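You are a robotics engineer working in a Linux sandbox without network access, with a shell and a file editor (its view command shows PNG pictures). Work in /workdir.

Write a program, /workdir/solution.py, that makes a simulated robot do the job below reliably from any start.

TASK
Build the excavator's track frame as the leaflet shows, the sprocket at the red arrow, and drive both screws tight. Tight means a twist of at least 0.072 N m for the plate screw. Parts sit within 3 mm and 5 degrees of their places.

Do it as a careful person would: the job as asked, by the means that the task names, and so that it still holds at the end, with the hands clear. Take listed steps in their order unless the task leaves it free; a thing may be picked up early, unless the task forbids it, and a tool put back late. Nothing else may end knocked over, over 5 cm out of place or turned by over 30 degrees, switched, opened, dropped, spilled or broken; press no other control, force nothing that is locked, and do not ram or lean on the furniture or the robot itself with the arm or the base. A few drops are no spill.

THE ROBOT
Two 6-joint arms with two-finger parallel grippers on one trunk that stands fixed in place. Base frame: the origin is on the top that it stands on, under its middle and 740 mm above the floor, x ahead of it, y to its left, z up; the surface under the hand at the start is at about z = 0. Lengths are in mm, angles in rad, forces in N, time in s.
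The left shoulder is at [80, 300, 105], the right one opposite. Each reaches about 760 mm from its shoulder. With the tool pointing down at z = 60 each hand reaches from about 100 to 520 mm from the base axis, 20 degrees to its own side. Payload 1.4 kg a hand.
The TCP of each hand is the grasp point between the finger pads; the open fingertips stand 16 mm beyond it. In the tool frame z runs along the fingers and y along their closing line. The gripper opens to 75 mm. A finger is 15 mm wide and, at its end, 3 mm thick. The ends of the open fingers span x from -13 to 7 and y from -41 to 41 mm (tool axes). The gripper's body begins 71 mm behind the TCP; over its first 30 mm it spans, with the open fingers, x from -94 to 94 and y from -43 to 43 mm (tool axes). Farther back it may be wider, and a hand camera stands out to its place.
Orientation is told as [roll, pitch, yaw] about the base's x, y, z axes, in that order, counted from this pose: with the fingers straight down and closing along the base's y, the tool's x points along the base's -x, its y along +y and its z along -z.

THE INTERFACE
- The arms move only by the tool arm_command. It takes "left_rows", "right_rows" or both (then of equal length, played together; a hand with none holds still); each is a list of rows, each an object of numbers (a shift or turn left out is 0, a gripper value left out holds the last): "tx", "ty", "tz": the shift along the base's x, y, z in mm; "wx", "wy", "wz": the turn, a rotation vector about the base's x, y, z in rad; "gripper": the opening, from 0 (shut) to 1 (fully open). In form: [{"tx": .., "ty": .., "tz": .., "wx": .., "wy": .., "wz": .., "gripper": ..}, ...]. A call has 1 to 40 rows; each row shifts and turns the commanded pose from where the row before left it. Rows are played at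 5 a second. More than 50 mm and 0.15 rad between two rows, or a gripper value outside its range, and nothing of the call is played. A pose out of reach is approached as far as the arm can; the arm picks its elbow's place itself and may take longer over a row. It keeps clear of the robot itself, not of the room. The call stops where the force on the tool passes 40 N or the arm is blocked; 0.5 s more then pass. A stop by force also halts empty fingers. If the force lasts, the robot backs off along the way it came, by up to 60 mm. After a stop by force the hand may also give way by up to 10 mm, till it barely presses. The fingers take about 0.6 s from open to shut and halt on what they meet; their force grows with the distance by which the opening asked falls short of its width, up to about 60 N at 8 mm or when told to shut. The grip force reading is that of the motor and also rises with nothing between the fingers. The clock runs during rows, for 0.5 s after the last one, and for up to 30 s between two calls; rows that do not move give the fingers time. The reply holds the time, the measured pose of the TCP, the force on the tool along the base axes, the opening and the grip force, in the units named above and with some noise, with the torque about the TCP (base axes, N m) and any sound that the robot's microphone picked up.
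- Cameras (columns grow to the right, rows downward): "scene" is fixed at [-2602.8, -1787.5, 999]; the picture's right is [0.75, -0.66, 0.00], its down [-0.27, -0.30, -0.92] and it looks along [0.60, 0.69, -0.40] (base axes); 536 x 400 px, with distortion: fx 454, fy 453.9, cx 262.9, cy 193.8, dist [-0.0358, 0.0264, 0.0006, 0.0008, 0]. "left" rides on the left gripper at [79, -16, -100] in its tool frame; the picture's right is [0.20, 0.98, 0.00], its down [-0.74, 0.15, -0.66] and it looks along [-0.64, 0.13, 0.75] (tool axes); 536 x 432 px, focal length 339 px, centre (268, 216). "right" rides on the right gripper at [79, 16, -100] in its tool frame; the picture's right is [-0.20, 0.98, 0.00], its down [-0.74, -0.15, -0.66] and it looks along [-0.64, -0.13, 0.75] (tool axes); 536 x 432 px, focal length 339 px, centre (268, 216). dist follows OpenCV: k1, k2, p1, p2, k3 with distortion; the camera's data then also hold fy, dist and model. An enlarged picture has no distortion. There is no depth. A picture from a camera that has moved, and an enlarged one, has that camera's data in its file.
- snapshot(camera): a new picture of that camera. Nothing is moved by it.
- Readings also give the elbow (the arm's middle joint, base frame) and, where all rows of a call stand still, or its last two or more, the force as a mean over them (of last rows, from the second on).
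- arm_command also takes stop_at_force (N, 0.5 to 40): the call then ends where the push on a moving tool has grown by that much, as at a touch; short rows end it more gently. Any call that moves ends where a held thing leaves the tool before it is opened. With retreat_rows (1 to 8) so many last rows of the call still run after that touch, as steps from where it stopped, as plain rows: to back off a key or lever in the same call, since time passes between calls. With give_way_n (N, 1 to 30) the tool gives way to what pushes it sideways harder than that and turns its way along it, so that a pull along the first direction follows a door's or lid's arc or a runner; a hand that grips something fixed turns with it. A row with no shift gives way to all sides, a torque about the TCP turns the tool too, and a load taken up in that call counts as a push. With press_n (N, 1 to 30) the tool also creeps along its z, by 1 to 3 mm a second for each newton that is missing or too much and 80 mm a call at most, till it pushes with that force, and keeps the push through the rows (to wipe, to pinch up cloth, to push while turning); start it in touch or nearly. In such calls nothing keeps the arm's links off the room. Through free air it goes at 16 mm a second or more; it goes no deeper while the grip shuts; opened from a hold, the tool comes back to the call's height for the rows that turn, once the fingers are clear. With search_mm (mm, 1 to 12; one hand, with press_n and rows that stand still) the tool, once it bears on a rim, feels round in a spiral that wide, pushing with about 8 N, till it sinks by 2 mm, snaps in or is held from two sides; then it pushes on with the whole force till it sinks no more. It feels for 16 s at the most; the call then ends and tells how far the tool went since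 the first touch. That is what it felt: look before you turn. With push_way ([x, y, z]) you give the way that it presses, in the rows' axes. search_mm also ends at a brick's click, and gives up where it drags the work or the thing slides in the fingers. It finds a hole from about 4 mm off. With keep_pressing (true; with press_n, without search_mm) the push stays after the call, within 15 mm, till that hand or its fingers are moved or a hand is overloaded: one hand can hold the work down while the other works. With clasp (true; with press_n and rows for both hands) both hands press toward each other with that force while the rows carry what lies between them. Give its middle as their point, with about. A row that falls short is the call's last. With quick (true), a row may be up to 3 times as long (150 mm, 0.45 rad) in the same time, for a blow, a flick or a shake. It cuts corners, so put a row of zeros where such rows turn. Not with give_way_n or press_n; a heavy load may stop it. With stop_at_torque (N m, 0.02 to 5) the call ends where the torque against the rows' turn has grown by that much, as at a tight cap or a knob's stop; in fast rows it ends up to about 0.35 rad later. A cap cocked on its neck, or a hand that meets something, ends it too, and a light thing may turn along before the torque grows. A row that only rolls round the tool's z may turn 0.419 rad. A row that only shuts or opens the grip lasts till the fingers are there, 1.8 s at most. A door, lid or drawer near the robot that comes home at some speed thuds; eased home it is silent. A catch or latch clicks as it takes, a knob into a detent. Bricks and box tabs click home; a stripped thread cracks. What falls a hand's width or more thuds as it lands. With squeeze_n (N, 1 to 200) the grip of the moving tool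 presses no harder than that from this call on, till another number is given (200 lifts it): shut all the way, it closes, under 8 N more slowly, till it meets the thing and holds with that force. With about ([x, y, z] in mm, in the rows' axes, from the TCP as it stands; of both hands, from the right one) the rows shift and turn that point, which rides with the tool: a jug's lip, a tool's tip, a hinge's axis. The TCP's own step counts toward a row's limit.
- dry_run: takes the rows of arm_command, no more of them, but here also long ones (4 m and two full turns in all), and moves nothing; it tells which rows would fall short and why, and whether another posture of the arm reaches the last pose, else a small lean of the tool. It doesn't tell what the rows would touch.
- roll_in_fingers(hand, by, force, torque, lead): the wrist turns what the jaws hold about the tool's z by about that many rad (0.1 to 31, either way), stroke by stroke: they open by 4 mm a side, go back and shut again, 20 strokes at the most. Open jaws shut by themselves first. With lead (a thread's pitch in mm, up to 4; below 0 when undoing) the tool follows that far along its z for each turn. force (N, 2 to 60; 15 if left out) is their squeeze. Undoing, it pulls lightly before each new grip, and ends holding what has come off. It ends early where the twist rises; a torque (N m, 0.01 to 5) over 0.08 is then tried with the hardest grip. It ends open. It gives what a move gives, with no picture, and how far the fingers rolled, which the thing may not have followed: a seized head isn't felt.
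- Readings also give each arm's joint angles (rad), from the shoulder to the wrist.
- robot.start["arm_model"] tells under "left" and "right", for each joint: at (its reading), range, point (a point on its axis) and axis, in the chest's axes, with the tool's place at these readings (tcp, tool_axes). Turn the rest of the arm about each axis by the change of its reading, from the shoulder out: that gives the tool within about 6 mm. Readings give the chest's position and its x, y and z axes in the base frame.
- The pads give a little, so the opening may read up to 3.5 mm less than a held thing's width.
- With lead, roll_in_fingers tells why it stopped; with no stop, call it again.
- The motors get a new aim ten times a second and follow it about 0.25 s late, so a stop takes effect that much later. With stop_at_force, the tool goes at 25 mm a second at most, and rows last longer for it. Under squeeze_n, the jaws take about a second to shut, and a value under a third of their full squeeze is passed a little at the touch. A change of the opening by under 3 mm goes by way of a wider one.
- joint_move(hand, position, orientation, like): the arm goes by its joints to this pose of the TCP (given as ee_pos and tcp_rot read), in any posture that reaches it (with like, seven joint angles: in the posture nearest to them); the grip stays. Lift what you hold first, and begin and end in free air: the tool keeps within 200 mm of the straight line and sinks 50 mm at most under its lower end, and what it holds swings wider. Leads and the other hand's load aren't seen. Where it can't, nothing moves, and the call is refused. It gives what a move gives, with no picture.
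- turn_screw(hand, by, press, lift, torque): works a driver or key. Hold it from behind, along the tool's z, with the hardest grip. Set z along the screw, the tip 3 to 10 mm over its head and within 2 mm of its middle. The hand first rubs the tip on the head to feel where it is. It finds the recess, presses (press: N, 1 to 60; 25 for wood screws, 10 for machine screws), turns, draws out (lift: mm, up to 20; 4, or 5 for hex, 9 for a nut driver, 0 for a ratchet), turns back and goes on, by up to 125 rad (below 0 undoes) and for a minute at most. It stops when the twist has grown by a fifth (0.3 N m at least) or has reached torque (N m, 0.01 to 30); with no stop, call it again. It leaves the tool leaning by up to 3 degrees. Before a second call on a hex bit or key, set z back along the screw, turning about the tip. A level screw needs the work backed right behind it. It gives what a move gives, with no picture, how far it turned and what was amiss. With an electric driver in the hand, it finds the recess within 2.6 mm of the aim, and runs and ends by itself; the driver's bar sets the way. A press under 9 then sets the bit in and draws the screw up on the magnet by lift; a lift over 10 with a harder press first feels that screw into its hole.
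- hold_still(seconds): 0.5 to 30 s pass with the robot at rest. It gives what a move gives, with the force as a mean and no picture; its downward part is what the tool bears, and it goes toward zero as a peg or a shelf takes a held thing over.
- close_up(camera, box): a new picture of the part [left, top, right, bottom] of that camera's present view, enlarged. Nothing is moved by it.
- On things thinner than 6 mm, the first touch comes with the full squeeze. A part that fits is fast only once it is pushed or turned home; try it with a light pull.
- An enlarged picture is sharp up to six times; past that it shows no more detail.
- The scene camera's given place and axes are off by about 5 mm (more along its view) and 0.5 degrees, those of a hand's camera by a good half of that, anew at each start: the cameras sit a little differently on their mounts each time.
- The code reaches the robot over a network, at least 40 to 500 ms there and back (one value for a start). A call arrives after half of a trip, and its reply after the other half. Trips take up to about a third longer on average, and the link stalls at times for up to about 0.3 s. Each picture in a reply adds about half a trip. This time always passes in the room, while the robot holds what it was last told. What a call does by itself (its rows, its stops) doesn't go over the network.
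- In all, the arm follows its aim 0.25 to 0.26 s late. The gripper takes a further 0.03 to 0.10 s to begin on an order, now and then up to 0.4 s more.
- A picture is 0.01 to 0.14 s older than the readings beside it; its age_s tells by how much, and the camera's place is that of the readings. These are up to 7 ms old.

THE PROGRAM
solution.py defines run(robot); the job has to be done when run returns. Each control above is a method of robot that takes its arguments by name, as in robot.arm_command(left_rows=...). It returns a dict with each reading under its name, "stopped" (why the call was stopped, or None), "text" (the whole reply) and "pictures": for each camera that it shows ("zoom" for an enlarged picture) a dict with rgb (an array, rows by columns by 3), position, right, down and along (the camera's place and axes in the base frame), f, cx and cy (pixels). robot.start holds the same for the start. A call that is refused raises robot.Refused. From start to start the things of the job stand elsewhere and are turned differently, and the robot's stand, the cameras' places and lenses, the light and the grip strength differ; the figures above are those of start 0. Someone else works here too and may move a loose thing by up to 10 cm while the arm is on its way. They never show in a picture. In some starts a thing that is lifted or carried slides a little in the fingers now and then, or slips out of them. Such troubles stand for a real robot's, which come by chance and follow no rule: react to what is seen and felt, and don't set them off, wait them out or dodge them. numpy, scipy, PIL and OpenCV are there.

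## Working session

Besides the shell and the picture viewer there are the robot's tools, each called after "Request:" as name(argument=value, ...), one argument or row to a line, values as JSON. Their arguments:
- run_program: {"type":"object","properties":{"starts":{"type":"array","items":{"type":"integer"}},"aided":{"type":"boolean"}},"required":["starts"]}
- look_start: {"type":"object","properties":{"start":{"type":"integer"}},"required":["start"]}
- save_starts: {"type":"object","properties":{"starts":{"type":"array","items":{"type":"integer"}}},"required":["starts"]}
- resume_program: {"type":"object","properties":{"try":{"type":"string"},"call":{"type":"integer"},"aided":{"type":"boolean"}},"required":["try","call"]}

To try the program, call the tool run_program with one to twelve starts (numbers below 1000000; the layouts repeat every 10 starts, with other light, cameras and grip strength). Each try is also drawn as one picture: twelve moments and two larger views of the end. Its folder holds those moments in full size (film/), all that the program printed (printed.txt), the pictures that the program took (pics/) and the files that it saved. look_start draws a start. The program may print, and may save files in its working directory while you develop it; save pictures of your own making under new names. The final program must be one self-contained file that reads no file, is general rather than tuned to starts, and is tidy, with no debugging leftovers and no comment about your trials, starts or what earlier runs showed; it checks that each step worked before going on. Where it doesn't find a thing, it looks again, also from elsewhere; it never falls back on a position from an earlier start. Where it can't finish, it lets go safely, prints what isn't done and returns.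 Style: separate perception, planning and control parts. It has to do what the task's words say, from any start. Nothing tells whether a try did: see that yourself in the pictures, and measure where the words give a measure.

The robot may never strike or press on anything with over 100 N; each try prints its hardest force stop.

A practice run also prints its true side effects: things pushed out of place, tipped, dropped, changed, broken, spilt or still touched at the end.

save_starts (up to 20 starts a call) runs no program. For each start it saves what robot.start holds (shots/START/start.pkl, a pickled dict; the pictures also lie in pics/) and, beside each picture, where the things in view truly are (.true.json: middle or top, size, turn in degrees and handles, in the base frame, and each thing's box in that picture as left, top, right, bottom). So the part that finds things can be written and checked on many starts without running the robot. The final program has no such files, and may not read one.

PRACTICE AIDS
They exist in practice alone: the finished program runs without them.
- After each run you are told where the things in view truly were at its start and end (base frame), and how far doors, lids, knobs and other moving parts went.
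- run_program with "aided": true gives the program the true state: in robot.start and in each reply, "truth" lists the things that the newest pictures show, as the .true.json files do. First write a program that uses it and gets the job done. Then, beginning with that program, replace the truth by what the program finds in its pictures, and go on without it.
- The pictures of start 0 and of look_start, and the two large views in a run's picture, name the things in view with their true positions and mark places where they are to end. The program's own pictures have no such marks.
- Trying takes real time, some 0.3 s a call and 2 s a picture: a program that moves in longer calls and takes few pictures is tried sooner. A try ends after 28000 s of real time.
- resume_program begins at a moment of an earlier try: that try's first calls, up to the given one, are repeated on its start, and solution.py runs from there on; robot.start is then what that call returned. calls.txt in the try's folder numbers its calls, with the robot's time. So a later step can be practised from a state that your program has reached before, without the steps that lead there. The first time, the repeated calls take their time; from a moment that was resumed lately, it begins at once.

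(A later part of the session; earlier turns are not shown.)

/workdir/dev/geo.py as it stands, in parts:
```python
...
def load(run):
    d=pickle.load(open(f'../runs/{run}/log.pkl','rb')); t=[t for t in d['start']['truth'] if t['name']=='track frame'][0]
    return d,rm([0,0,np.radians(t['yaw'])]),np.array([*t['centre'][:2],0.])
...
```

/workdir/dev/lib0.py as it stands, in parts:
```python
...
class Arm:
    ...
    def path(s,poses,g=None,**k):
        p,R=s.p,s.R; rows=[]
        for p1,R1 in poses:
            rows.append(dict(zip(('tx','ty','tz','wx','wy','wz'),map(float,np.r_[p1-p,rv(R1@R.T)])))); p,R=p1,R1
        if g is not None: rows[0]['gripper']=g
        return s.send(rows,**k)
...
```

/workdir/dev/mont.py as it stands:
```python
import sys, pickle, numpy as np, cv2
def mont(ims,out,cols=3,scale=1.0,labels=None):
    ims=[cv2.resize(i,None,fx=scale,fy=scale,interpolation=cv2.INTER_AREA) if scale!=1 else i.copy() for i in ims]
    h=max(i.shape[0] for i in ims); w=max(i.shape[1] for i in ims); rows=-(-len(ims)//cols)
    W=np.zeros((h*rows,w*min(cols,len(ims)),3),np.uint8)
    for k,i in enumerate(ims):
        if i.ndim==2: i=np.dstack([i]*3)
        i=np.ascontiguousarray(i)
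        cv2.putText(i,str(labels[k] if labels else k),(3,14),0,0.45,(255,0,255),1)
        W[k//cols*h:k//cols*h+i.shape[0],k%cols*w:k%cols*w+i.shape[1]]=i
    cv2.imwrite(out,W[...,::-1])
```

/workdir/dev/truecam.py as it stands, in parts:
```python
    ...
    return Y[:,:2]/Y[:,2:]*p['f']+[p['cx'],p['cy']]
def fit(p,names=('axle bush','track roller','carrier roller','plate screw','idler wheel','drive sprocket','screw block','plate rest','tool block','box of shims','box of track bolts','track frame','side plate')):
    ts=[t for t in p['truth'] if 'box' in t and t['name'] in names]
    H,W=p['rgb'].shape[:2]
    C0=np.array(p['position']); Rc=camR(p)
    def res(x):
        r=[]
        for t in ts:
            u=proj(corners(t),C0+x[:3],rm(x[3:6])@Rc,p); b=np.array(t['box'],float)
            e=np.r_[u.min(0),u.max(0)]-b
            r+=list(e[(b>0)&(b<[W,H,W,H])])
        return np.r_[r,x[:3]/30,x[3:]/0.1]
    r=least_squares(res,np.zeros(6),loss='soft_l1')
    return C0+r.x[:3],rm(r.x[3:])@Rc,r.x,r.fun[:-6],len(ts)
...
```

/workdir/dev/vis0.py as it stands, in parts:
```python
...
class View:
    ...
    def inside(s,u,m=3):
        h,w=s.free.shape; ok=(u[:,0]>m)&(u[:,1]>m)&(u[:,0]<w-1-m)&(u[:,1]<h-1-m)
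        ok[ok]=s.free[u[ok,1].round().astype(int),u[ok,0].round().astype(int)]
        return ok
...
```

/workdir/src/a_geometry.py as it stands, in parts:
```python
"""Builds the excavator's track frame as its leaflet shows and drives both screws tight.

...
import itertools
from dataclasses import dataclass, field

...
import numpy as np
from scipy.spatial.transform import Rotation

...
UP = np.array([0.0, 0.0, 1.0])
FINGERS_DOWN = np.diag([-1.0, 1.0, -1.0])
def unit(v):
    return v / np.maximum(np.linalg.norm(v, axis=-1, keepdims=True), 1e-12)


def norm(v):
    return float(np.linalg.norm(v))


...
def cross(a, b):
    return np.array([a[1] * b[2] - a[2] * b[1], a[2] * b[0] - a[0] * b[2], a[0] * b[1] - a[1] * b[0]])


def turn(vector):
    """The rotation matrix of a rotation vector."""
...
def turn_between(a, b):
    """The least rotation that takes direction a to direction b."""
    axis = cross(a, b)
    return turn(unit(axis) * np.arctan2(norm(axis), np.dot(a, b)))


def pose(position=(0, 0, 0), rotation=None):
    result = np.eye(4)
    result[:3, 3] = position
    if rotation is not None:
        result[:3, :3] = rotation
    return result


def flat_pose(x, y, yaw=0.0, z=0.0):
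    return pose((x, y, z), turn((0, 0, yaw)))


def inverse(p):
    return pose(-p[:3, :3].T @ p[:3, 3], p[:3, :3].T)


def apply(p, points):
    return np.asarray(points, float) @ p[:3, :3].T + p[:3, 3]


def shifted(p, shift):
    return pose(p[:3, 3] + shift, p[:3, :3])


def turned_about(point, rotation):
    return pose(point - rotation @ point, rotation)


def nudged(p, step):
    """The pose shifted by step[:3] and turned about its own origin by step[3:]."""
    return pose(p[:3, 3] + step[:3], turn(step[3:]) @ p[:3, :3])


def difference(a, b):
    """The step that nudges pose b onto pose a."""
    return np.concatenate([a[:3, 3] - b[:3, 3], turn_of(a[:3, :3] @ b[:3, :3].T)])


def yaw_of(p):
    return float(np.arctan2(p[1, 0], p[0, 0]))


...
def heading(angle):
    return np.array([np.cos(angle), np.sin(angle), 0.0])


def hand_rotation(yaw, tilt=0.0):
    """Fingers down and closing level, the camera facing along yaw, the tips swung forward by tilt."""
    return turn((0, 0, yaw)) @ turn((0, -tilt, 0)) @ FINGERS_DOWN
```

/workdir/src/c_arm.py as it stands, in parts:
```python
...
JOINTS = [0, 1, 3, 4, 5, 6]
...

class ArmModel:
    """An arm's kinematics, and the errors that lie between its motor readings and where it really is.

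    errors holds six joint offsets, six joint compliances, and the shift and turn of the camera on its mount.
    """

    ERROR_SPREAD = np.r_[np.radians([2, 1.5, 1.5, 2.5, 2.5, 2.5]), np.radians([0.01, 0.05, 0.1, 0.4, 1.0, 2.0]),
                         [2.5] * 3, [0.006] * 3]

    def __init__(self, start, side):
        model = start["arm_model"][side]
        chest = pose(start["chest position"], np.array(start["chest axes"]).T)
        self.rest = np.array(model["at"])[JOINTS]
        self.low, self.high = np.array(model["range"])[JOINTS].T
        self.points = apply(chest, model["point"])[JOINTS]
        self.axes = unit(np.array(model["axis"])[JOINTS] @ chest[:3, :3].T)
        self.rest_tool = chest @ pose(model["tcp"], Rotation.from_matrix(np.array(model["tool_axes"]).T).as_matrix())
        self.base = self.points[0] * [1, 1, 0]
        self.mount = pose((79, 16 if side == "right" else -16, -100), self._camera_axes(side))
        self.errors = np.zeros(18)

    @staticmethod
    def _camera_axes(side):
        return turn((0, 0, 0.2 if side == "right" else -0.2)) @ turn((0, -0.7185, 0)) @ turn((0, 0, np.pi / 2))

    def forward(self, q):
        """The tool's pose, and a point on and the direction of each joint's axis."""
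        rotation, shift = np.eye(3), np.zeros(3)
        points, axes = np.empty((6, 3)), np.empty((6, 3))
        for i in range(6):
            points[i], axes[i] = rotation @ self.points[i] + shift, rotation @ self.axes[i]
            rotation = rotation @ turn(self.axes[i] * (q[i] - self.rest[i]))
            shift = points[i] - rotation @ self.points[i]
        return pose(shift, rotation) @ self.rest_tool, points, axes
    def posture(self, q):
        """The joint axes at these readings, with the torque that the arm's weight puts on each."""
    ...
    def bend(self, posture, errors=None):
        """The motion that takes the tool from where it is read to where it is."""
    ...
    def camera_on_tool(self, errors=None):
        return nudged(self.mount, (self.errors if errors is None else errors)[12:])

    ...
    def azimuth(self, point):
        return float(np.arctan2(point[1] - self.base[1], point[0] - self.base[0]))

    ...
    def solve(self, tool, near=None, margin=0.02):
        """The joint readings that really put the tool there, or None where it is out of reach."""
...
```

```bash
cd /workdir/src; python3 - <<'EOF'
s=open('c_arm.py').read()
s=s.replace('''        self.mount = pose((79, 16 if side == "right" else -16, -100), self._camera_axes(side))
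''','''        self.mount = inverse(read_tool(start, side)) @ read_camera(start["pictures"][side])
''')
s=s.replace('''    @staticmethod
    def _camera_axes(side):
        return turn((0, 0, 0.2 if side == "right" else -0.2)) @ turn((0, -0.7185, 0)) @ turn((0, 0, np.pi / 2))

''','')
s=s.replace('''class ArmModel:''','''def read_tool(reply, side):
    return pose(reply[side + "_ee_pos"], Rotation.from_euler("xyz", reply[side + "_tcp_rot"]).as_matrix() @ FINGERS_DOWN)


def read_camera(picture):
    axes = np.array([picture["right"], picture["down"], picture["along"]]).T
    return pose(picture["position"], Rotation.from_matrix(axes).as_matrix())


class ArmModel:''')
open('c_arm.py','w').write(s)
EOF
cat > b_shapes.py <<'EOF'
from a_geometry import *
# ======================================================================================================
# The known shapes: the edges that a camera sees of each, and the solids with which it hides other things
# ======================================================================================================


def line_edge(a, b, count, inset=0.0):
    """Points along a straight edge, each with its tangent: rows of six numbers."""
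    a, b = np.array(a, float), np.array(b, float)
    along = unit(b - a)
    steps = inset + (norm(b - a) - 2 * inset) * (np.arange(count) + 0.5) / count
    return np.hstack([a + steps[:, None] * along, np.tile(along, (count, 1))])


def circle_edge(x, y, z, radius, count):
    angle = 2 * np.pi * (np.arange(count) + 0.5) / count
    c, s, zero = np.cos(angle), np.sin(angle), np.zeros(count)
    return np.column_stack([x + radius * c, y + radius * s, z + zero, -s, c, zero])


@dataclass
class Cylinder:
    radius: float
    bottom: float
    top: float
    x: float = 0.0
    y: float = 0.0

    def hides(self, points, eye, margin):
        rays = eye - points
        rise = np.where(np.abs(rays[:, 2]) < 1e-6, 1e-6, rays[:, 2])
        ends = (np.array([[self.bottom - margin], [self.top + margin]]) - points[:, 2]) / rise
        first, last = np.maximum(ends.min(0), 0), np.minimum(ends.max(0), 1)
        offset = points[:, :2] - (self.x, self.y)
        nearest = -(offset * rays[:, :2]).sum(1) / np.maximum((rays[:, :2] ** 2).sum(1), 1e-9)
        closest = offset + rays[:, :2] * np.clip(nearest, first, np.maximum(first, last))[:, None]
        return (first < last) & (np.linalg.norm(closest, axis=1) < self.radius + margin)


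class Convex:
    def __init__(self, corners):
        self.corners = np.array(corners, float)
        self.planes = np.unique(ConvexHull(self.corners).equations.round(6), axis=0)

    @classmethod
    def box(cls, xs, ys, zs):
        return cls(list(itertools.product(xs, ys, zs)))

    def distance(self, points):
        """A lower bound of the distance from the solid; negative inside."""
        return (points @ self.planes[:, :3].T + self.planes[:, 3]).max(-1)

    def hides(self, points, eye, margin):
        start = points @ self.planes[:, :3].T + self.planes[:, 3] - margin
        slope = (eye - points) @ self.planes[:, :3].T
        crossing = -start / np.where(np.abs(slope) < 1e-9, 1e-9, slope)
        first = np.where(slope < -1e-9, crossing, 0).max(1)
        last = np.where(slope > -1e-9, crossing, 1).min(1)
        return np.maximum(first, 0) < np.minimum(last, 1)


def unhidden(edges, eye, solids, margin):
    seen = np.ones(len(edges), bool)
    for solid in solids:
        seen &= ~solid.hides(edges[:, :3], eye, margin)
    return seen


class Turned:
    """A part made on a lathe, standing on its z axis: stacked cylinders, and further circles on its top."""

    def __init__(self, name, steps, marks):
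        self.name = name
        self.solids = [Cylinder(*step) for step in steps]
        self.marks = marks
        self.radius = max(solid.radius for solid in self.solids)
        self.height = self.solids[-1].top

    def all_edges(self, eye):
        edges = [circle_edge(0, 0, z, radius, 28) for radius, z in self.marks]
        radii = [0] + [solid.radius for solid in self.solids] + [0]
        for below, solid, above in zip(radii, self.solids, radii[2:]):
            count = 36 if solid.radius < 20 else 56
            edges += [circle_edge(0, 0, z, solid.radius, count)
                      for z, neighbour in ((solid.bottom, below), (solid.top, above)) if neighbour < solid.radius]
            graze = np.arccos(min(1.0, solid.radius / max(norm(eye[:2]), 1e-6)))
            for side in (-graze, graze):
                foot = heading(np.arctan2(eye[1], eye[0]) + side) * solid.radius
                edges.append(line_edge(foot + solid.bottom * UP, foot + solid.top * UP,
                                       int(round(solid.top - solid.bottom)) // 2 + 1))
        return np.vstack(edges)

    def edges(self, eye):
        edges = self.all_edges(eye)
        return edges[unhidden(edges, eye, self.solids, -0.08)]


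BUSH = Turned("axle bush", [(9.5, 0, 3), (6, 3, 22.5)], [(4.25, 22.5)])
TRACK_ROLLER = Turned("track roller", [(12, 0, 3), (9.5, 3, 20), (12, 20, 22.6)], [(3.3, 22.5)])
CARRIER_ROLLER = Turned("carrier roller", [(8, 0, 8), (6.5, 8, 15), (8, 15, 22.5)], [(3.3, 22.5)])
IDLER = Turned("idler wheel", [(23.5, 0, 6), (26.5, 6, 14), (23.5, 14, 20)], [(6.3, 19.5)])
SPROCKET = Turned("drive sprocket", [(12, 0, 19.5)], [(6.3, 19.5)])
SCREW = Turned("plate screw", [(2.5, 0, 11), (4.5, 11, 15)], [(2.9, 16)])

OUTLINE = np.array([(-88, -28), (88, -28), (134, -13), (134, 9), (80, 28), (-80, 28), (-134, 9), (-134, -13)], float)
ARROW = np.array([(-111, -2), (-83.5, -12), (-83.5, 8)])
AXLES = [(-122, -2), (122, -2)]
TRACK_PINS = [(-69, -21), (-23, -21), (23, -21), (69, -21)]
CARRIER_PINS = [(-70, 21), (70, 21)]
POSTS = [(-30, 10), (36, 10)]
SHEET = 4.0


def sheet_edges(eye):
    """The outline that frame and side plate share, and the red arrow on both."""
    edges = []
    for a, b in zip(OUTLINE, np.roll(OUTLINE, -1, 0)):
        facing = np.dot(eye[:2] - a, (b[1] - a[1], a[0] - b[0])) > 0
        z = 0 if facing == (eye[2] > 0) else SHEET
        edges.append(line_edge((*a, z), (*b, z), int(norm(b - a) / 3.5), 5))
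    edges += [line_edge((*a, SHEET), (*b, SHEET), 10, 2.5) for a, b in zip(ARROW, np.roll(ARROW, -1, 0))]
    return edges


class Frame:
    name = "track frame"
    solids = ([Cylinder(3.95, SHEET, 34.0, *at) for at in AXLES]
              + [Cylinder(2.8, SHEET, 31.0, *at) for at in TRACK_PINS + CARRIER_PINS]
              + [Cylinder(4.85, SHEET, 27.4, *at) for at in POSTS])

    def edges(self, eye):
        sheet = np.vstack(sheet_edges(eye))
        tops = [circle_edge(pin.x, pin.y, pin.top, pin.radius, 14) for pin in self.solids]
        threads = [circle_edge(*at, 27.9, 2.25, 10) for at in POSTS]
        return np.vstack([sheet[unhidden(sheet, eye, self.solids, 1.0)]] + tops + threads)


class Plate:
    name = "side plate"
    solids = [Convex([(*corner, z) for corner in OUTLINE for z in (0, SHEET)])]
    holes = [(at, 4.5) for at in AXLES] + [(at, 3.5) for at in TRACK_PINS + CARRIER_PINS] + [(at, 2.8) for at in POSTS]

    def edges(self, eye):
        return np.vstack(sheet_edges(eye) + [circle_edge(*at, SHEET, radius, 14) for at, radius in self.holes])


FRAME, PLATE = Frame(), Plate()


def gripper_solids(opening):
    """Both fingers and the gripper's body, in the tool's frame."""
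    section = [(16, -5, -1, 2), (0, -10, 5, 6), (-20, -17, 10, 16), (-60, -35, 22, 42)]
    fingers = [Convex([(x, side * (opening / 2 + y), z) for z, back, front, thick in section
                       for x in (back, front) for y in (0, thick)]) for side in (-1, 1)]
    return fingers + [Convex.box((-60, 26), (-90, 90), (-100, -58))]
EOF
sed -i 's/^from scipy.spatial.transform import Rotation/from scipy.optimize import least_squares\nfrom scipy.spatial import ConvexHull\nfrom scipy.spatial.transform import Rotation/' a_geometry.py
cat > d_fit.py <<'EOF'
from b_shapes import *
from c_arm import *
# ======================================================================================================
# Perception: fitting the known shapes to pictures
# ======================================================================================================

PICTURE_SIZE = np.array([536, 432])


class View:
    """A picture from a hand's camera, with what is needed to tell where that camera really was."""

    def __init__(self, picture, arm, q, opening):
        self.rgb = picture["rgb"]
        self.f = picture["f"]
        self.centre = np.array([picture["cx"], picture["cy"]]) - 0.5
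        self.arm, self.opening = arm, opening
        self.posture = arm.posture(q)
        self.read_tool = read_camera(picture) @ inverse(arm.mount)
        lab = cv2.cvtColor(self.rgb.astype(np.float32) / 255, cv2.COLOR_RGB2Lab) * np.float32([1, 1.3, 1.3])
        self.lab = cv2.GaussianBlur(lab, (0, 0), 0.7)
        self.gripper = gripper_solids(opening)
        self.update()

    def update(self):
        """Places the camera by the arm's present calibration."""
        self.tool = self.arm.bend(self.posture) @ self.read_tool
        self.camera = self.tool @ self.arm.camera_on_tool()
        self.eye = self.camera[:3, 3]

    def pixels(self, points):
        local = (np.asarray(points, float) - self.eye) @ self.camera[:3, :3]
        return local[..., :2] / np.maximum(local[..., 2:], 1.0) * self.f + self.centre

    def rays(self, pixels):
        flat = (np.asarray(pixels, float) - self.centre) / self.f
        return unit(np.concatenate([flat, np.ones_like(flat[..., :1])], -1) @ self.camera[:3, :3].T)

    def on_level(self, pixels, z):
        rays = self.rays(pixels)
        return self.eye + rays * (z - self.eye[2]) / np.minimum(rays[..., 2:], -1e-3)

    def in_picture(self, pixels, border=3):
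        return np.all((pixels > border) & (pixels < np.array(self.rgb.shape[1::-1]) - 1 - border), -1)

    def in_sight(self, points, others=(), margin=0.7):
        """Which points lie in the picture, hidden neither by the gripper nor by the other (shape, pose) things."""
        seen = self.in_picture(self.pixels(points))
        for solids, place in [(self.gripper, self.tool)] + [(shape.solids, place) for shape, place in others]:
            back = inverse(place)
            seen &= unhidden(apply(back, points), apply(back, self.eye), solids, margin)
        return seen

    def outline(self, shape, place, others=(), whole=False):
        """The shape's edge points as seen here: their places in the room and the picture, and their normals."""
        edges = shape.edges(apply(inverse(place), self.eye))
        points, tangents = apply(place, edges[:, :3]), edges[:, 3:] @ place[:3, :3].T
        if not whole:
            seen = self.in_sight(points, others)
            points, tangents = points[seen], tangents[seen]
        pixels = self.pixels(points)
        return points, pixels, unit(self.pixels(points + 0.1 * tangents) - pixels)[:, ::-1] * (1, -1)

    def edge_peaks(self, pixels, normals, reach):
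        """Along each normal: the offsets of the colour steps, and their strengths."""
        offsets = np.arange(-reach - 2, reach + 3)
        tangents = normals[:, ::-1] * (1, -1)
        grid = (pixels[:, None, None] + normals[:, None, None] * offsets[:, None, None]
                + tangents[:, None, None] * np.array([-1.3, 0, 1.3])[:, None])
        colours = cv2.remap(self.lab, grid.reshape(len(pixels), -1, 2).astype(np.float32), None, cv2.INTER_LINEAR,
                            borderMode=cv2.BORDER_REPLICATE).reshape(len(pixels), len(offsets), 3, 3).mean(2)
        slope = np.linalg.norm(colours[:, 2:] - colours[:, :-2], axis=2) / 2
        before, at, after = slope[:, :-2], slope[:, 1:-1], slope[:, 2:]
        peak = (at >= before) & (at > after) & (at > 0.6)
        between = (before - after) / np.minimum(2 * (before - 2 * at + after), -1e-9)
        return offsets[2:-2] + np.where(peak, between, 0), np.where(peak, at, 0)

    @cached_property
    def edge_field(self):
        """Edge strength and direction at each pixel, as the two parts of a doubled angle."""
        lab = cv2.GaussianBlur(self.lab, (0, 0), 0.8)
        gx, gy = cv2.Sobel(lab, -1, 1, 0) / 8, cv2.Sobel(lab, -1, 0, 1) / 8
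        xx, yy, xy = (gx * gx).sum(2), (gy * gy).sum(2), (gx * gy).sum(2)
        gain = 1 / (xx + yy + 1.5 ** 2)
        return [cv2.GaussianBlur(part * gain, (0, 0), 1.0) for part in (xx - yy, 2 * xy)]

    def match(self, pixels, normals, reach):
        """How well these edge points meet the picture's edges at each shift of up to reach pixels."""
        size = 2 * reach + 1
        pixels = pixels.round().astype(int)
        corner = pixels.min(0)
        span = pixels.max(0) - corner + 1
        total = np.zeros((size, size), np.float32)
        weights = (normals[:, 0] ** 2 - normals[:, 1] ** 2, 2 * normals[:, 0] * normals[:, 1])
        for part, weight in zip(self.edge_field, weights):
            kernel = np.zeros(span[::-1], np.float32)
            np.add.at(kernel, tuple((pixels - corner).T[::-1]), weight)
            window = cv2.warpAffine(part, np.float32([[1, 0, reach - corner[0]], [0, 1, reach - corner[1]]]),
                                    tuple(int(n) for n in span + size - 1), flags=cv2.INTER_NEAREST)
            total += cv2.matchTemplate(window, kernel, cv2.TM_CCORR)
        return total / len(pixels)


@dataclass
class Fit:
    pose: np.ndarray
    share: float = 0.0
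    count: int = 0
    information: np.ndarray = None


def search(view, shape, guess, reach, turns=(0.0,), scales=(1.0,), others=(), level=False):
    """The pose within reach (mm) of the guess at which the shape's edges best meet the picture's.

    The guess is swung about the camera, or with level it slides over the table; it is tried at each turn about
    the line of sight (the upright, with level) and at each scale.
    """
    points = view.outline(shape, guess, others)[0]
    if len(points) < 10:
        return guess, 0.0
    middle = points.mean(0)
    sight = middle - view.eye
    reach = int(np.ceil(reach * view.f / norm(sight)))
    best = (guess, -1.0)
    for angle, scale in itertools.product(turns, scales):
        centre = view.eye + sight / scale
        tried = shifted(turned_about(middle, turn((UP if level else unit(sight)) * angle)) @ guess, centre - middle)
        points, pixels, normals = view.outline(shape, tried, others)
        if len(points) < 10:
            continue
        scores = view.match(pixels, normals, reach)
        row, column = np.unravel_index(scores.argmax(), scores.shape)
        if scores[row, column] > best[1]:
            pixel = view.pixels(centre) + (column - reach, row - reach)
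            move = (pose(view.on_level(pixel, centre[2]) - centre) if level
                    else turned_about(view.eye, turn_between(unit(sight), view.rays(pixel))))
            best = (move @ tried, float(scores[row, column]))
    return best


def refine(views, shape, guess, spread, others=(), widths=(4, 2.5, 1.5, 1, 0.8), expected=None):
    """Draws the shape's edges onto those in the pictures.

    spread tells how far (shifts and turns along the room's axes) the pose may lie from the expected one.
    """
    expected = guess if expected is None else expected
    prior = np.diag(1 / np.square(spread)) if np.ndim(spread) == 1 else np.linalg.inv(spread)
    place = guess
    for width in widths:
        rows, misses, strengths = [], [], []
        for view in views:
            points, pixels, normals = view.outline(shape, place, others)
            if not len(points):
                continue
            offsets, strength = view.edge_peaks(pixels, normals, int(2.5 * width) + 1)
            liking = np.sqrt(np.minimum(strength, 10)) * np.exp(-offsets ** 2 / (2 * (1.5 * width) ** 2))
            chosen = np.arange(len(points)), liking.argmax(1)
            local = (points - view.eye) @ view.camera[:3, :3]
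            pull = np.column_stack([normals, -(normals * local[:, :2]).sum(1) / local[:, 2]])
            pull = (pull * view.f / local[:, 2:]) @ view.camera[:3, :3].T
            rows.append(np.hstack([pull, np.cross(points - place[:3, 3], pull)]))
            misses.append(offsets[chosen])
            strengths.append(strength[chosen])
        if not rows:
            return Fit(guess, information=prior)
        jacobian, miss, strength = np.vstack(rows), np.concatenate(misses), np.concatenate(strengths)
        away, step = difference(place, expected), np.zeros(6)
        for _ in range(5):
            weight = np.minimum(strength, 3) / 3 / (1 + ((miss - jacobian @ step) / (0.7 * width + 0.3)) ** 2) ** 2
            information = jacobian.T @ (jacobian * weight[:, None])
            step = np.linalg.solve(information + prior, jacobian.T @ (weight * miss) - prior @ away)
        place = nudged(place, step)
    met = (np.abs(miss - jacobian @ step) < 1.2) & (strength > 0)
    return Fit(place, float(met.mean()), int(met.sum()), information)


def fit_frame(view, guess, others=(), rough=False):
    """The frame's pose in a picture; rough where the arm is not calibrated yet."""
    if rough:
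        distance = norm(guess[:3, 3] - view.eye)
        guess = search(view, FRAME, guess, 10 + 0.16 * distance, np.radians(np.arange(-9, 10, 1.5)),
                       (0.9, 0.95, 1, 1.05, 1.1), others)[0]
        guess = refine([view], FRAME, guess, [20] * 3 + [0.1] * 3, others, (5, 3, 2, 1.2)).pose
    guess = search(view, FRAME, guess, 6, np.radians([-1, 0, 1]), (0.98, 1, 1.02), others)[0]
    return refine([view], FRAME, guess, [20] * 3 + [0.1] * 3, others, (3, 2, 1.2, 0.8, 0.8))


def calibrate(arm, sightings, frame, frame_spread):
    """Finds the arm's errors, and the frame's place on the table, from (view, fit) sightings of the frame.

    Returns that place, and for each sighting how many standard deviations of it stay unexplained.
    """
    measured = [inverse(view.camera) @ fit.pose for view, fit in sightings]
    whiten = []
    for view, fit in sightings:
        lever = np.eye(6)
        lever[:3, 3:] = np.cross(fit.pose[:3, 3] - apply(view.tool, (0, 0, -130)), np.eye(3)).T
        play = lever @ np.diag(np.square([0.25] * 3 + [0.002] * 3)) @ lever.T
        noise = np.linalg.inv(fit.information + 1e-4 * np.eye(6))
        whiten.append(np.linalg.inv(np.linalg.cholesky(play + noise)))
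    given = np.array([frame[0, 3], frame[1, 3], yaw_of(frame)])

    def misses(x):
        errors, place = x[:18] * arm.ERROR_SPREAD, flat_pose(*(given + x[18:] * frame_spread))
        mount = arm.camera_on_tool(errors)
        return np.concatenate([w @ difference(arm.bend(view.posture, errors) @ view.read_tool @ mount @ seen, place)
                               for (view, _), seen, w in zip(sightings, measured, whiten)] + [x])

    result = least_squares(misses, np.r_[arm.errors / arm.ERROR_SPREAD, 0, 0, 0], loss="soft_l1", f_scale=2.0,
                           max_nfev=25)
    arm.errors = result.x[:18] * arm.ERROR_SPREAD
    for (view, fit), seen in zip(sightings, measured):
        view.update()
        fit.pose = view.camera @ seen
    return (flat_pose(*(given + result.x[18:] * frame_spread)),
            np.sqrt(np.mean(result.fun[:-21].reshape(-1, 6) ** 2, 1)))
EOF
sed -i 's/^from dataclasses import dataclass, field/from dataclasses import dataclass, field\nfrom functools import cached_property/' a_geometry.py
cat > g_hand.py <<'EOF'
from d_fit import *
# ======================================================================================================
# Control: one hand
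# ======================================================================================================

ROW_KEYS = ("tx", "ty", "tz", "wx", "wy", "wz")
FULL_OPENING = 75.0


class Hand:
    """Moves one arm in the room's true coordinates, and takes its pictures."""

    def __init__(self, robot, side):
        self.robot, self.side = robot, side
        self.arm = ArmModel(robot.start, side)
        self.focal = robot.start["pictures"][side]["f"]
        self.take(robot.start)

    def take(self, reply):
        self.reply = reply
        self.q = np.array(reply[self.side + "_joint angles"])[JOINTS]
        self.read = read_tool(reply, self.side)
        self.opening = reply[self.side + "_opening"]
        self.force = np.array(reply[self.side + "_contact_force"])
        return reply

    @property
    def tool(self):
        return self.arm.bend(self.arm.posture(self.q)) @ self.read

    def play(self, steps, opening=None, **options):
        """Plays rows of shifts and turns; returns why they were stopped, or None."""
        rows = [dict(zip(ROW_KEYS, map(float, step))) for step in steps]
        if opening is not None:
            rows[0]["gripper"] = float(np.clip(opening / FULL_OPENING, 0, 1))
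        for first in range(0, len(rows), 40):
            reply = self.take(self.robot.arm_command(**{self.side + "_rows": rows[first:first + 40]}, **options))
            if reply["stopped"]:
                return reply["stopped"]
        return None

    def follow(self, readings, opening=None, **options):
        """Goes through poses that are given as the motors will read them."""
        return self.play([difference(b, a) for a, b in zip([self.read] + readings, readings)], opening, **options)

    def swing(self, q, opening=None, pace=1.0):
        """Goes to these joint readings with all joints moving evenly."""
        samples = [self.arm.forward(self.q + (q - self.q) * s)[0] for s in np.linspace(0, 1, 9)]
        steps = np.array([difference(b, a) for a, b in zip(samples, samples[1:])])
        longest = max(np.linalg.norm(steps[:, :3], axis=1).max() / 40, np.linalg.norm(steps[:, 3:], axis=1).max() / 0.125)
        count = int(8 * longest / pace) + 1
        return self.follow([self.arm.forward(self.q + (q - self.q) * (i + 1) / count)[0] for i in range(count)], opening)

    def reading_for(self, tool):
        q = self.arm.solve(tool, self.q, margin=-0.1)
        return inverse(self.arm.bend(self.arm.posture(self.q if q is None else q))) @ tool

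    def line(self, tool, stride=20.0, opening=None, **options):
        """Goes to a pose in a straight line, by stride mm a row."""
        whole = difference(self.reading_for(tool), self.read)
        count = int(max(norm(whole[:3]) / stride, norm(whole[3:]) / min(0.12, 0.01 * stride))) + 1
        return self.play([whole / count] * count, opening, **options)

    def settle(self, tool, point=(0, 0, 0), within=0.4, tries=8):
        """Works against friction and sag until the given point of the tool is where that pose has it."""
        target = self.reading_for(tool)
        for _ in range(tries):
            miss = difference(target, self.read)
            off = norm(apply(target, point) - apply(self.read, point))
            if off < within and norm(miss[3:]) < 0.008:
                break
            self.play([miss * (0.8 if off > 2 else 0.6)])
        return norm(apply(target, point) - apply(self.read, point))

    def grip(self, opening, squeeze=None):
        options = {} if squeeze is None else {"squeeze_n": squeeze}
        return self.play([np.zeros(6)], opening, **options)

    def rest(self, seconds=0.5):
        self.take(self.robot.hold_still(seconds=seconds))

    def look(self, point=None, zoom=1.0):
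        """A picture, enlarged about a point of the room if a zoom is given."""
        if zoom <= 1:
            picture = self.robot.snapshot(camera=self.side)["pictures"][self.side]
        else:
            local = apply(inverse(self.tool @ self.arm.camera_on_tool()), point)
            half = PICTURE_SIZE / zoom / 2
            middle = np.clip(local[:2] / local[2] * self.focal + PICTURE_SIZE / 2, half, PICTURE_SIZE - half)
            box = [float(n) for n in np.r_[middle - half, middle + half]]
            picture = self.robot.close_up(camera=self.side, box=box)["pictures"]["zoom"]
        return View(picture, self.arm, self.q, self.opening)
EOF
cat > /workdir/dev/dv.py <<'EOF'
import sys; sys.path[:0]=['/workdir/src','/workdir/dev']
from g_hand import *
import pickle,time
np.set_printoptions(suppress=True,precision=2,linewidth=200)
LOG=[]
_look=Hand.look
def look(self,point=None,zoom=1.0,tag=''):
    v=_look(self,point,zoom); LOG.append(dict(tag=tag,side=self.side,rgb=v.rgb,f=v.f,centre=v.centre,read_tool=v.read_tool,q=self.q.copy(),opening=v.opening,errors=self.arm.errors.copy(),mount=self.arm.mount,truth=getattr(self.robot,'truth',None),t=self.reply['time'])); return v
Hand.look=look
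_take=Hand.take
def take(self,reply):
    extra=[l for l in reply['text'].split('\n') if not l.startswith(('left_','right_','chest','time')) and 'joints allow' not in l]
    if extra or reply['stopped']: print('  !',self.side,reply['time'],reply['stopped'],extra)
    return _take(self,reply)
Hand.take=take
class Spy:
    def __init__(s,robot): s._r=robot; s.start=robot.start; s.Refused=robot.Refused; s.truth=robot.start.get('truth'); s.n=0
    def __getattr__(s,k):
        f=getattr(s._r,k)
        def g(**kw):
            o=f(**kw); s.n+=1
            if o.get('truth'): s.truth=o['truth']
            return o
        return g
def save(robot,**k): pickle.dump(dict(start=robot.start,pics=LOG,**k),open('log.pkl','wb'))
def true(robot,name,near=None):
    ts=[t for t in robot.truth if t['name']==name]
    if near is not None: ts.sort(key=lambda t:norm(np.array(t['centre'][:2])-near[:2]))
    return ts[0] if ts else None
def tpose(t): return flat_pose(t['centre'][0],t['centre'][1],np.radians(t['yaw']),t['foot_top_z'][0])
def view_of(d,k,errors=None,start=None):
    p=d['pics'][k]; start=start or (d['start'] if 'arm_model' in d['start'] else d['start0']); arm=ArmModel(start,p['side']); arm.mount=p['mount']; arm.errors=p['errors'] if errors is None else errors
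    cam=p['read_tool']@arm.mount
    return View(dict(rgb=p['rgb'],f=p['f'],cx=p['centre'][0]+.5,cy=p['centre'][1]+.5,position=cam[:3,3],right=cam[:3,0],down=cam[:3,1],along=cam[:3,2]),arm,p['q'],p['opening'])
def loadrun(r): return pickle.load(open(f'/workdir/runs/{r}/log.pkl','rb'))
def overlay(v,things,k=1,others=()):
    im=cv2.resize(v.rgb,None,fx=k,fy=k,interpolation=cv2.INTER_CUBIC)
    for (s,p),c in zip(things,itertools.cycle([(0,255,0),(255,0,255),(0,255,255),(255,60,0)])):
        for u in v.outline(s,p,others)[1]: cv2.circle(im,tuple(np.round((u+0.5)*k-0.5).astype(int)),0 if k<2 else 1,c,-1)
    return im
def aim_pose(point,yaw,tilt,dist,roll=0):
    R=hand_rotation(yaw,tilt)@turn((roll,0,0))
    return pose(np.array(point)-R@(np.array([79,0,-100])+dist*unit(np.array([-0.42,0,0.91]))),R)
def quick_calib(H,F):
    S=[]; az=H.arm.azimuth(F[:3,3])
    for k,(dy,tilt,dist,roll,x) in enumerate(((0,0.1,260,0,0),(-0.8,0,190,0.3,60),(-1.6,0,200,0,-40),(-1.5,0.3,300,0.4,0),(0,-0.15,190,0,-70),(0,0.3,200,-0.3,70),(0.8,0,190,0,50),(1.6,0,200,0,-40),(1.5,0.3,300,-0.4,0),(0.4,0,180,0,0))):
        T=aim_pose(apply(F,(x,0,10)),az+dy,tilt,dist,roll); q=H.arm.solve(T)
        if q is None: print('no',k); continue
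        H.swing(q,0); H.rest(); v=H.look(tag='cal'); fit=fit_frame(v,F,rough=True)
        if fit.share>0.7: S.append((v,fit))
        else: print('bad',k,fit.share)
    F2,un=calibrate(H.arm,S,F,np.array([.3,.3,.05]))
    print('calib',un,np.degrees(H.arm.errors[:12]),H.arm.errors[12:15],np.degrees(H.arm.errors[15:]),F2[:2,3],np.degrees(yaw_of(F2)))
    return F2
EOF
cat > /workdir/solution.py <<'EOF'
import sys; sys.path.insert(0,'/workdir/dev')
from dv import *
def run(robot):
    robot=Spy(robot)
    H=Hand(robot,'right'); L=Hand(robot,'left')
    F=quick_calib(H,tpose(true(robot,'track frame')))
    pickle.dump(dict(errors=H.arm.errors,F=F,start=robot.start),open('cal.pkl','wb')); print('calls',robot.n)
    H.grip(75)
    for name,p,z,yaws in (('bush',(339,-205,12),5,(0,0.3,-0.9)),('sprocket',(347,-49,10),3,(0.7,1.2,0)),('track',(309,-372,12),5,(-0.3,-0.2,-0.8)),('carrier',(298,-438,12),5,(-0.5,-0.6,-1)),('idler',(312,-535,10),3,(-0.7,-1,-1.3)),('screw',(495,-361,8),6,(-0.1,-0.2,0.2))):
        for yaw,(tilt,dist) in zip(yaws,((0.0 if name!='screw' else 0.15,165),(0.6,230),(0.3,185))):
            T=aim_pose(p,yaw,tilt,dist); q=H.arm.solve(T)
            if q is None: print('no',name,tilt); continue
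            H.swing(q); e=H.settle(T); H.look(p,z*dist/200,name)
    for x in (-100,-35,35,100):
        p=apply(flat_pose(435,-186,np.radians(-93)),(x,0,18)); T=aim_pose(p,0.1,0.05,180); H.swing(H.arm.solve(T)); H.settle(T); H.look(p,1.6,'plate')
    for yaw in (0.1,1.4,-1.2):
      for x in (-100,-35,35,100):
        p=apply(F,(x,0,18)); T=aim_pose(p,yaw,0.05,175); q=H.arm.solve(T)
        if q is not None: H.swing(q); H.settle(T); H.look(p,1.5,'frame')
    # gripper seen from the left hand
    T=pose((330,-90,120),hand_rotation(0,0)); H.swing(H.arm.solve(T),30); H.settle(T)
    TL=pose((330,130,150),hand_rotation(-1.3,0.9)); L.swing(L.arm.solve(TL),75); L.rest()
    L.look(tag='grip'); L.look(T[:3,3]+[0,0,20],2.5,'grip')
    T=pose((330,-90,120),hand_rotation(1.57,0)); H.swing(H.arm.solve(T),30); H.settle(T)
    L.look(tag='grip'); L.look(T[:3,3]+[0,0,20],2.5,'grip')
    for o in (0,20,45,75): H.grip(o); H.rest(); H.look(tag='own')
    save(robot,F=F)
EOF
```

```text
(no output)
```

Request:
run_program(
  starts=[20],
  aided=true,
)

```text
start 20: the program ran to its end; ended at 364 s after 368 calls; force stops 0; side effects: none; picture: runs/008_start20/film.png
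truly, at the start (base frame, mm): track frame middle [248.0, -177.0, 18.0], turned -95.0 degrees; idler wheel middle [312.0, -535.0, 10.0], turned -172.0 degrees; side plate middle [435.0, -186.0, 16.0], turned -93.0 degrees; plate screw middle [510.0, -309.0, 8.0], turned 112.0 degrees; plate screw middle [495.0, -361.0, 8.0], turned 136.0 degrees; screw block middle [430.0, -395.0, 10.0], turned -90.0 degrees; plate rest middle [435.0, -186.0, 7.0], turned -93.0 degrees; track frame leaflet middle [638.0, -263.0, 133.0], turned -92.0 degrees; electric cross screwdriver middle [470.0, -529.0, 159.0], turned -93.0 degrees; electric cross screwdriver shaft middle [470.0, -529.0, 55.0], turned to -0.0 degrees (shut 0.0, open 360.0); tool block middle [468.0, -571.0, 35.0], turned -93.0 degrees; box of track bolts middle [700.0, 283.0, 29.0], turned -89.0 degrees; cross screwdriver middle [466.0, -612.0, 101.0], turned -93.0 degrees; box of shims middle [708.0, 147.0, 25.0], turned -88.0 degrees
truly, at the end (base frame, mm): track frame middle [248.0, -177.0, 18.0], turned -95.0 degrees; axle bush middle [339.0, -205.0, 12.0], turned -176.0 degrees; axle bush middle [353.0, -136.0, 12.0], turned -30.0 degrees; drive sprocket middle [347.0, -49.0, 10.0], turned -14.0 degrees; idler wheel middle [312.0, -535.0, 10.0], turned -172.0 degrees; track roller middle [356.0, 198.0, 12.0], turned 156.0 degrees; track roller middle [285.0, 167.0, 12.0], turned 167.0 degrees; track roller middle [309.0, -372.0, 12.0], turned -75.0 degrees; track roller middle [177.0, -330.0, 12.0], turned -150.0 degrees; carrier roller middle [298.0, -438.0, 12.0], turned 47.0 degrees; side plate middle [435.0, -186.0, 16.0], turned -93.0 degrees; plate screw middle [510.0, -309.0, 8.0], turned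 112.0 degrees; plate screw middle [495.0, -361.0, 8.0], turned 136.0 degrees; plate rest middle [435.0, -186.0, 7.0], turned -93.0 degrees; screw block middle [430.0, -395.0, 10.0], turned -90.0 degrees; track frame leaflet middle [638.0, -263.0, 133.0], turned -92.0 degrees
truly, parts that move: electric cross screwdriver shaft turns from 0 (shut) to 360 (open) degrees: -0 at the start, -0 to -0 on the way, -0 at the end; way bar (green end pushed in: it drives in; red: o slides from -5 (shut) to 5 (open) mm: 5 at the start, 5 to 5 on the way, 5 at the end
no 3
no 8
calib [1.71 1.42 0.94 2.09 1.88 0.87 1.89 1.89] [ 0.96 -1.9   1.92 -3.21  1.48  3.25 -0.    0.2   0.07  0.87 -0.94  0.33] [ 2.47  1.99 -6.62] [ 0.44 -0.33 -0.02] [ 248.66 -176.68] -94.59902392274026
calls 24
  ! right 109.1 None ["right hand out of reach, approached as far as the arm can: row 5 (row 5: the arm would meet the robot's body; short by 7.0 mm and 0.052 rad)"]
  ! right 110.0 None ["right hand out of reach, approached as far as the arm can: row 1 (row 1: the arm would meet the robot's body; short by 7.0 mm and 0.052 rad)"]
  ! right 110.9 None ["right hand out of reach, approached as far as the arm can: row 1 (row 1: the arm would meet the robot's body; short by 6.0 mm and 0.052 rad)"]
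  ! right 111.8 None ["right hand out of reach, approached as far as the arm can: row 1 (row 1: the arm would meet the robot's body; short by 6.0 mm and 0.052 rad)"]
  ! right 112.7 None ["right hand out of reach, approached as far as the arm can: row 1 (row 1: the arm would meet the robot's body; short by 6.0 mm and 0.052 rad)"]
  ! right 113.6 None ["right hand out of reach, approached as far as the arm can: row 1 (row 1: the arm would meet the robot's body; short by 7.0 mm and 0.052 rad)"]
  ! right 114.5 None ["right hand out of reach, approached as far as the arm can: row 1 (row 1: the arm would meet the robot's body; short by 6.0 mm and 0.052 rad)"]
  ! right 115.4 None ["right hand out of reach, approached as far as the arm can: row 1 (row 1: the arm would meet the robot's body; short by 7.0 mm and 0.052 rad)"]
  ! right 116.3 None ["right hand out of reach, approached as far as the arm can: row 1 (row 1: the arm would meet the robot's body; short by 5.0 mm and 0.052 rad)"]
```

```bash
cd /workdir/dev; cp ../runs/008_start20/cal.pkl cal20.pkl; python3 -c "
from dv import *
from mont import mont
d=loadrun('008_start20')
print([(k,p['tag']) for k,p in enumerate(d['pics'])])
mont([p['rgb'] for p in d['pics'] if p['tag'] in('grip','own')],'../pics/a.png',4,0.8)
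ps=[p for p in d['pics'] if p['tag'] in('bush','sprocket','track','carrier','idler','screw')]
mont([p['rgb'][::-1,::-1] for p in ps[1::3]],'../pics/b.png',3,0.9)
"
```

```text
[(0, 'cal'), (1, 'cal'), (2, 'cal'), (3, 'cal'), (4, 'cal'), (5, 'cal'), (6, 'cal'), (7, 'cal'), (8, 'bush'), (9, 'bush'), (10, 'bush'), (11, 'sprocket'), (12, 'sprocket'), (13, 'sprocket'), (14, 'track'), (15, 'track'), (16, 'track'), (17, 'carrier'), (18, 'carrier'), (19, 'carrier'), (20, 'idler'), (21, 'idler'), (22, 'idler'), (23, 'screw'), (24, 'screw'), (25, 'screw'), (26, 'plate'), (27, 'plate'), (28, 'plate'), (29, 'plate'), (30, 'frame'), (31, 'frame'), (32, 'frame'), (33, 'frame'), (34, 'frame'), (35, 'frame'), (36, 'frame'), (37, 'frame'), (38, 'frame'), (39, 'frame'), (40, 'frame'), (41, 'frame'), (42, 'grip'), (43, 'grip'), (44, 'grip'), (45, 'grip'), (46, 'own'), (47, 'own'), (48, 'own'), (49, 'own')]
```

View /workdir/pics/a.png

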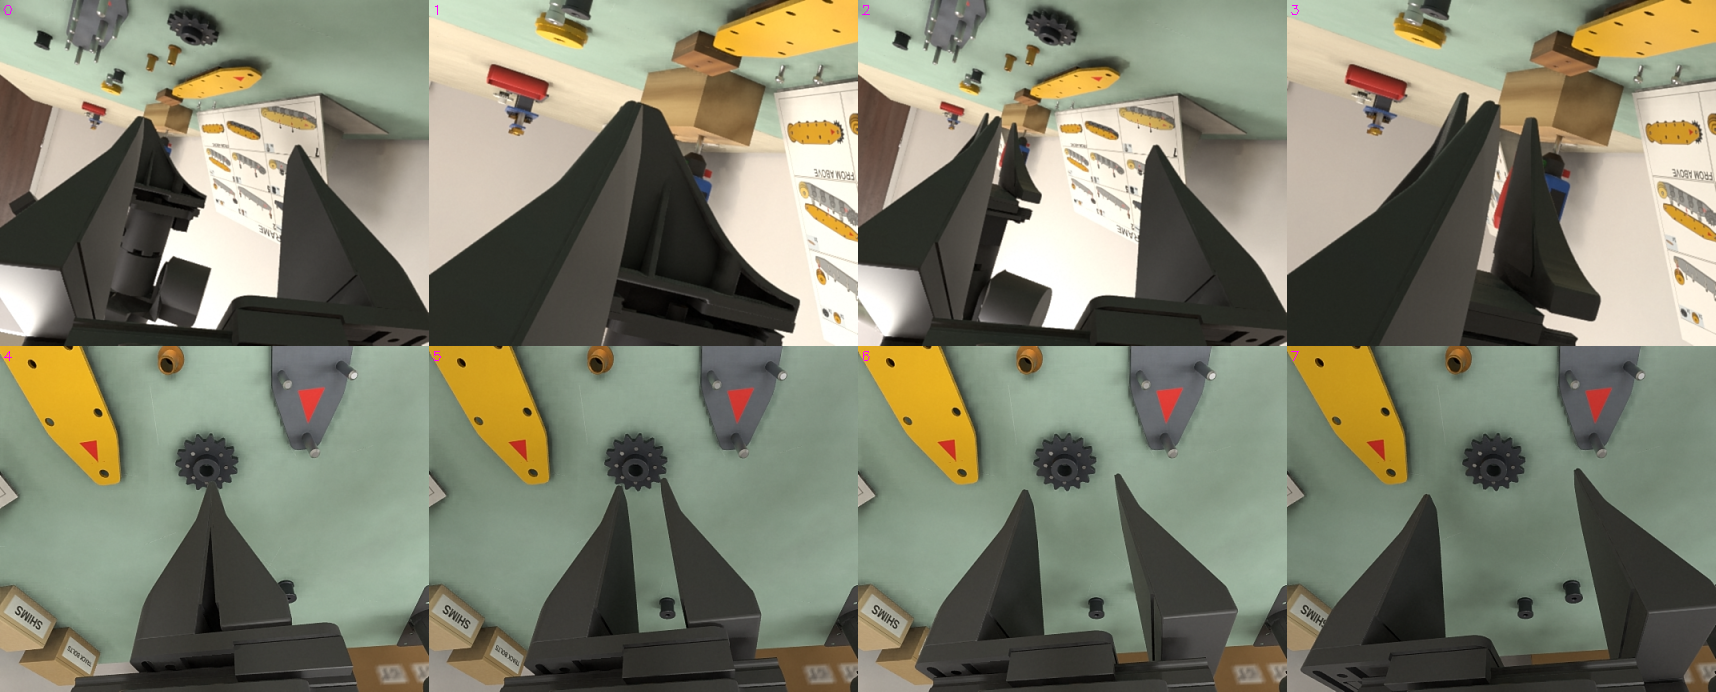

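View /workdir/pics/b.png

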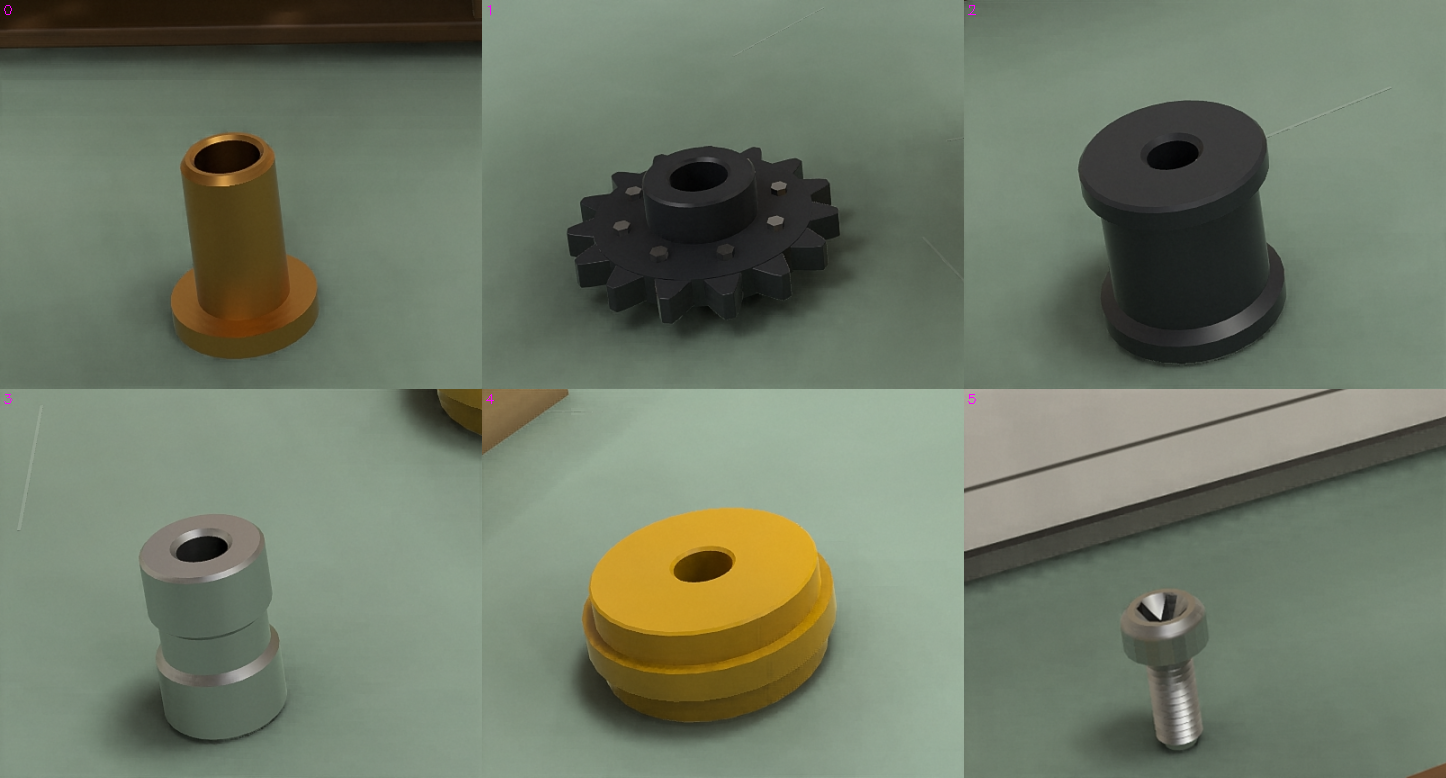

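```bash
cd /workdir/dev; cat > t4.py <<'EOF'
from dv import *
from mont import mont
d=loadrun('008_start20')
ims=[]
for k in (47,49):
    p=d['pics'][k]; print(p['opening']); im=cv2.resize(p['rgb'][140:432,40:536],None,fx=1.7,fy=1.7,interpolation=cv2.INTER_CUBIC)
    im=(255*(im/255.)**0.6).astype(np.uint8)
    v=view_of(d,k,np.r_[np.zeros(12),2.4,2,-4,np.radians([.44,-.33,0])])
    # grid on the inner face of the far finger
    for z in (16,8,0,-10,-20,-40,-60):
        for x in (-40,-30,-20,-10,-5,0,5,10,20,30):
            if abs(x)>12+(16-z)*0.5: continue
            u=(v.pixels(apply(v.tool,(x,-p['opening']/2,z)))-(40,140)+.5)*1.7-.5
            cv2.circle(im,tuple(u.round().astype(int)),1,(255,0,0) if x==0 else (0,255,255) if z==0 else (255,255,0),-1)
    ims.append(im)
mont(ims,'../pics/a.png',2)
EOF
python3 t4.py; cat > t5.py <<'EOF'
from dv import *
from mont import mont
d=loadrun('008_start20')
P={'bush':(BUSH,(339,-205)),'sprocket':(SPROCKET,(347,-49)),'track':(TRACK_ROLLER,(309,-372)),'carrier':(CARRIER_ROLLER,(298,-438)),'idler':(IDLER,(312,-535)),'screw':(SCREW,(495,-361))}
ims=[]
for tag,(S,xy) in P.items():
    for k,p in enumerate(d['pics']):
        if p['tag']!=tag: continue
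        v=view_of(d,k); g,sc=search(v,S,flat_pose(*xy),8,level=True); f=refine([v],S,g,[3,3,1.5,.005,.005,.001],widths=(6,4,2.5,1.5,1))
        print(tag,round(sc,2),f.pose[:3,3]-[*xy,0],round(f.share,2))
        if k%3!=1: ims.append(overlay(v,[(S,f.pose)])[30:400,90:450])
mont(ims,'../pics/b.png',4)
EOF
python3 t5.py
```

```text
20.0
75.1
bush 0.79 [ 0.    2.55 -2.64] 0.88
bush 0.75 [-3.1   0.48 -3.87] 0.78
bush 0.78 [ 0.17  0.5  -2.77] 0.79
sprocket 0.31 [-0.6   1.97 -3.82] 0.73
sprocket 0.37 [-6.43 -2.49 -1.8 ] 0.56
sprocket 0.36 [-1.2   0.1  -4.18] 0.65
track 0.47 [ 2.06  2.52 -2.34] 0.96
track 0.53 [-0.45  3.22 -3.23] 0.76
track 0.48 [ 0.7   2.31 -2.38] 0.76
carrier 0.48 [ 3.32  4.5  -1.78] 0.91
carrier 0.52 [-0.76  5.47 -2.46] 0.75
carrier 0.48 [ 0.64  4.11 -1.96] 0.77
idler 0.76 [ 4.49  5.24 -1.57] 0.6
idler 0.52 [ 0.01  6.87 -1.9 ] 0.48
idler 0.5 [ 2.48  7.09 -0.81] 0.5
screw 0.37 [-1.11  4.44 -6.43] 0.59
screw 0.16 [0.49 6.44 0.82] 0.3
screw 0.45 [-3.88  5.21 -5.78] 0.38
```

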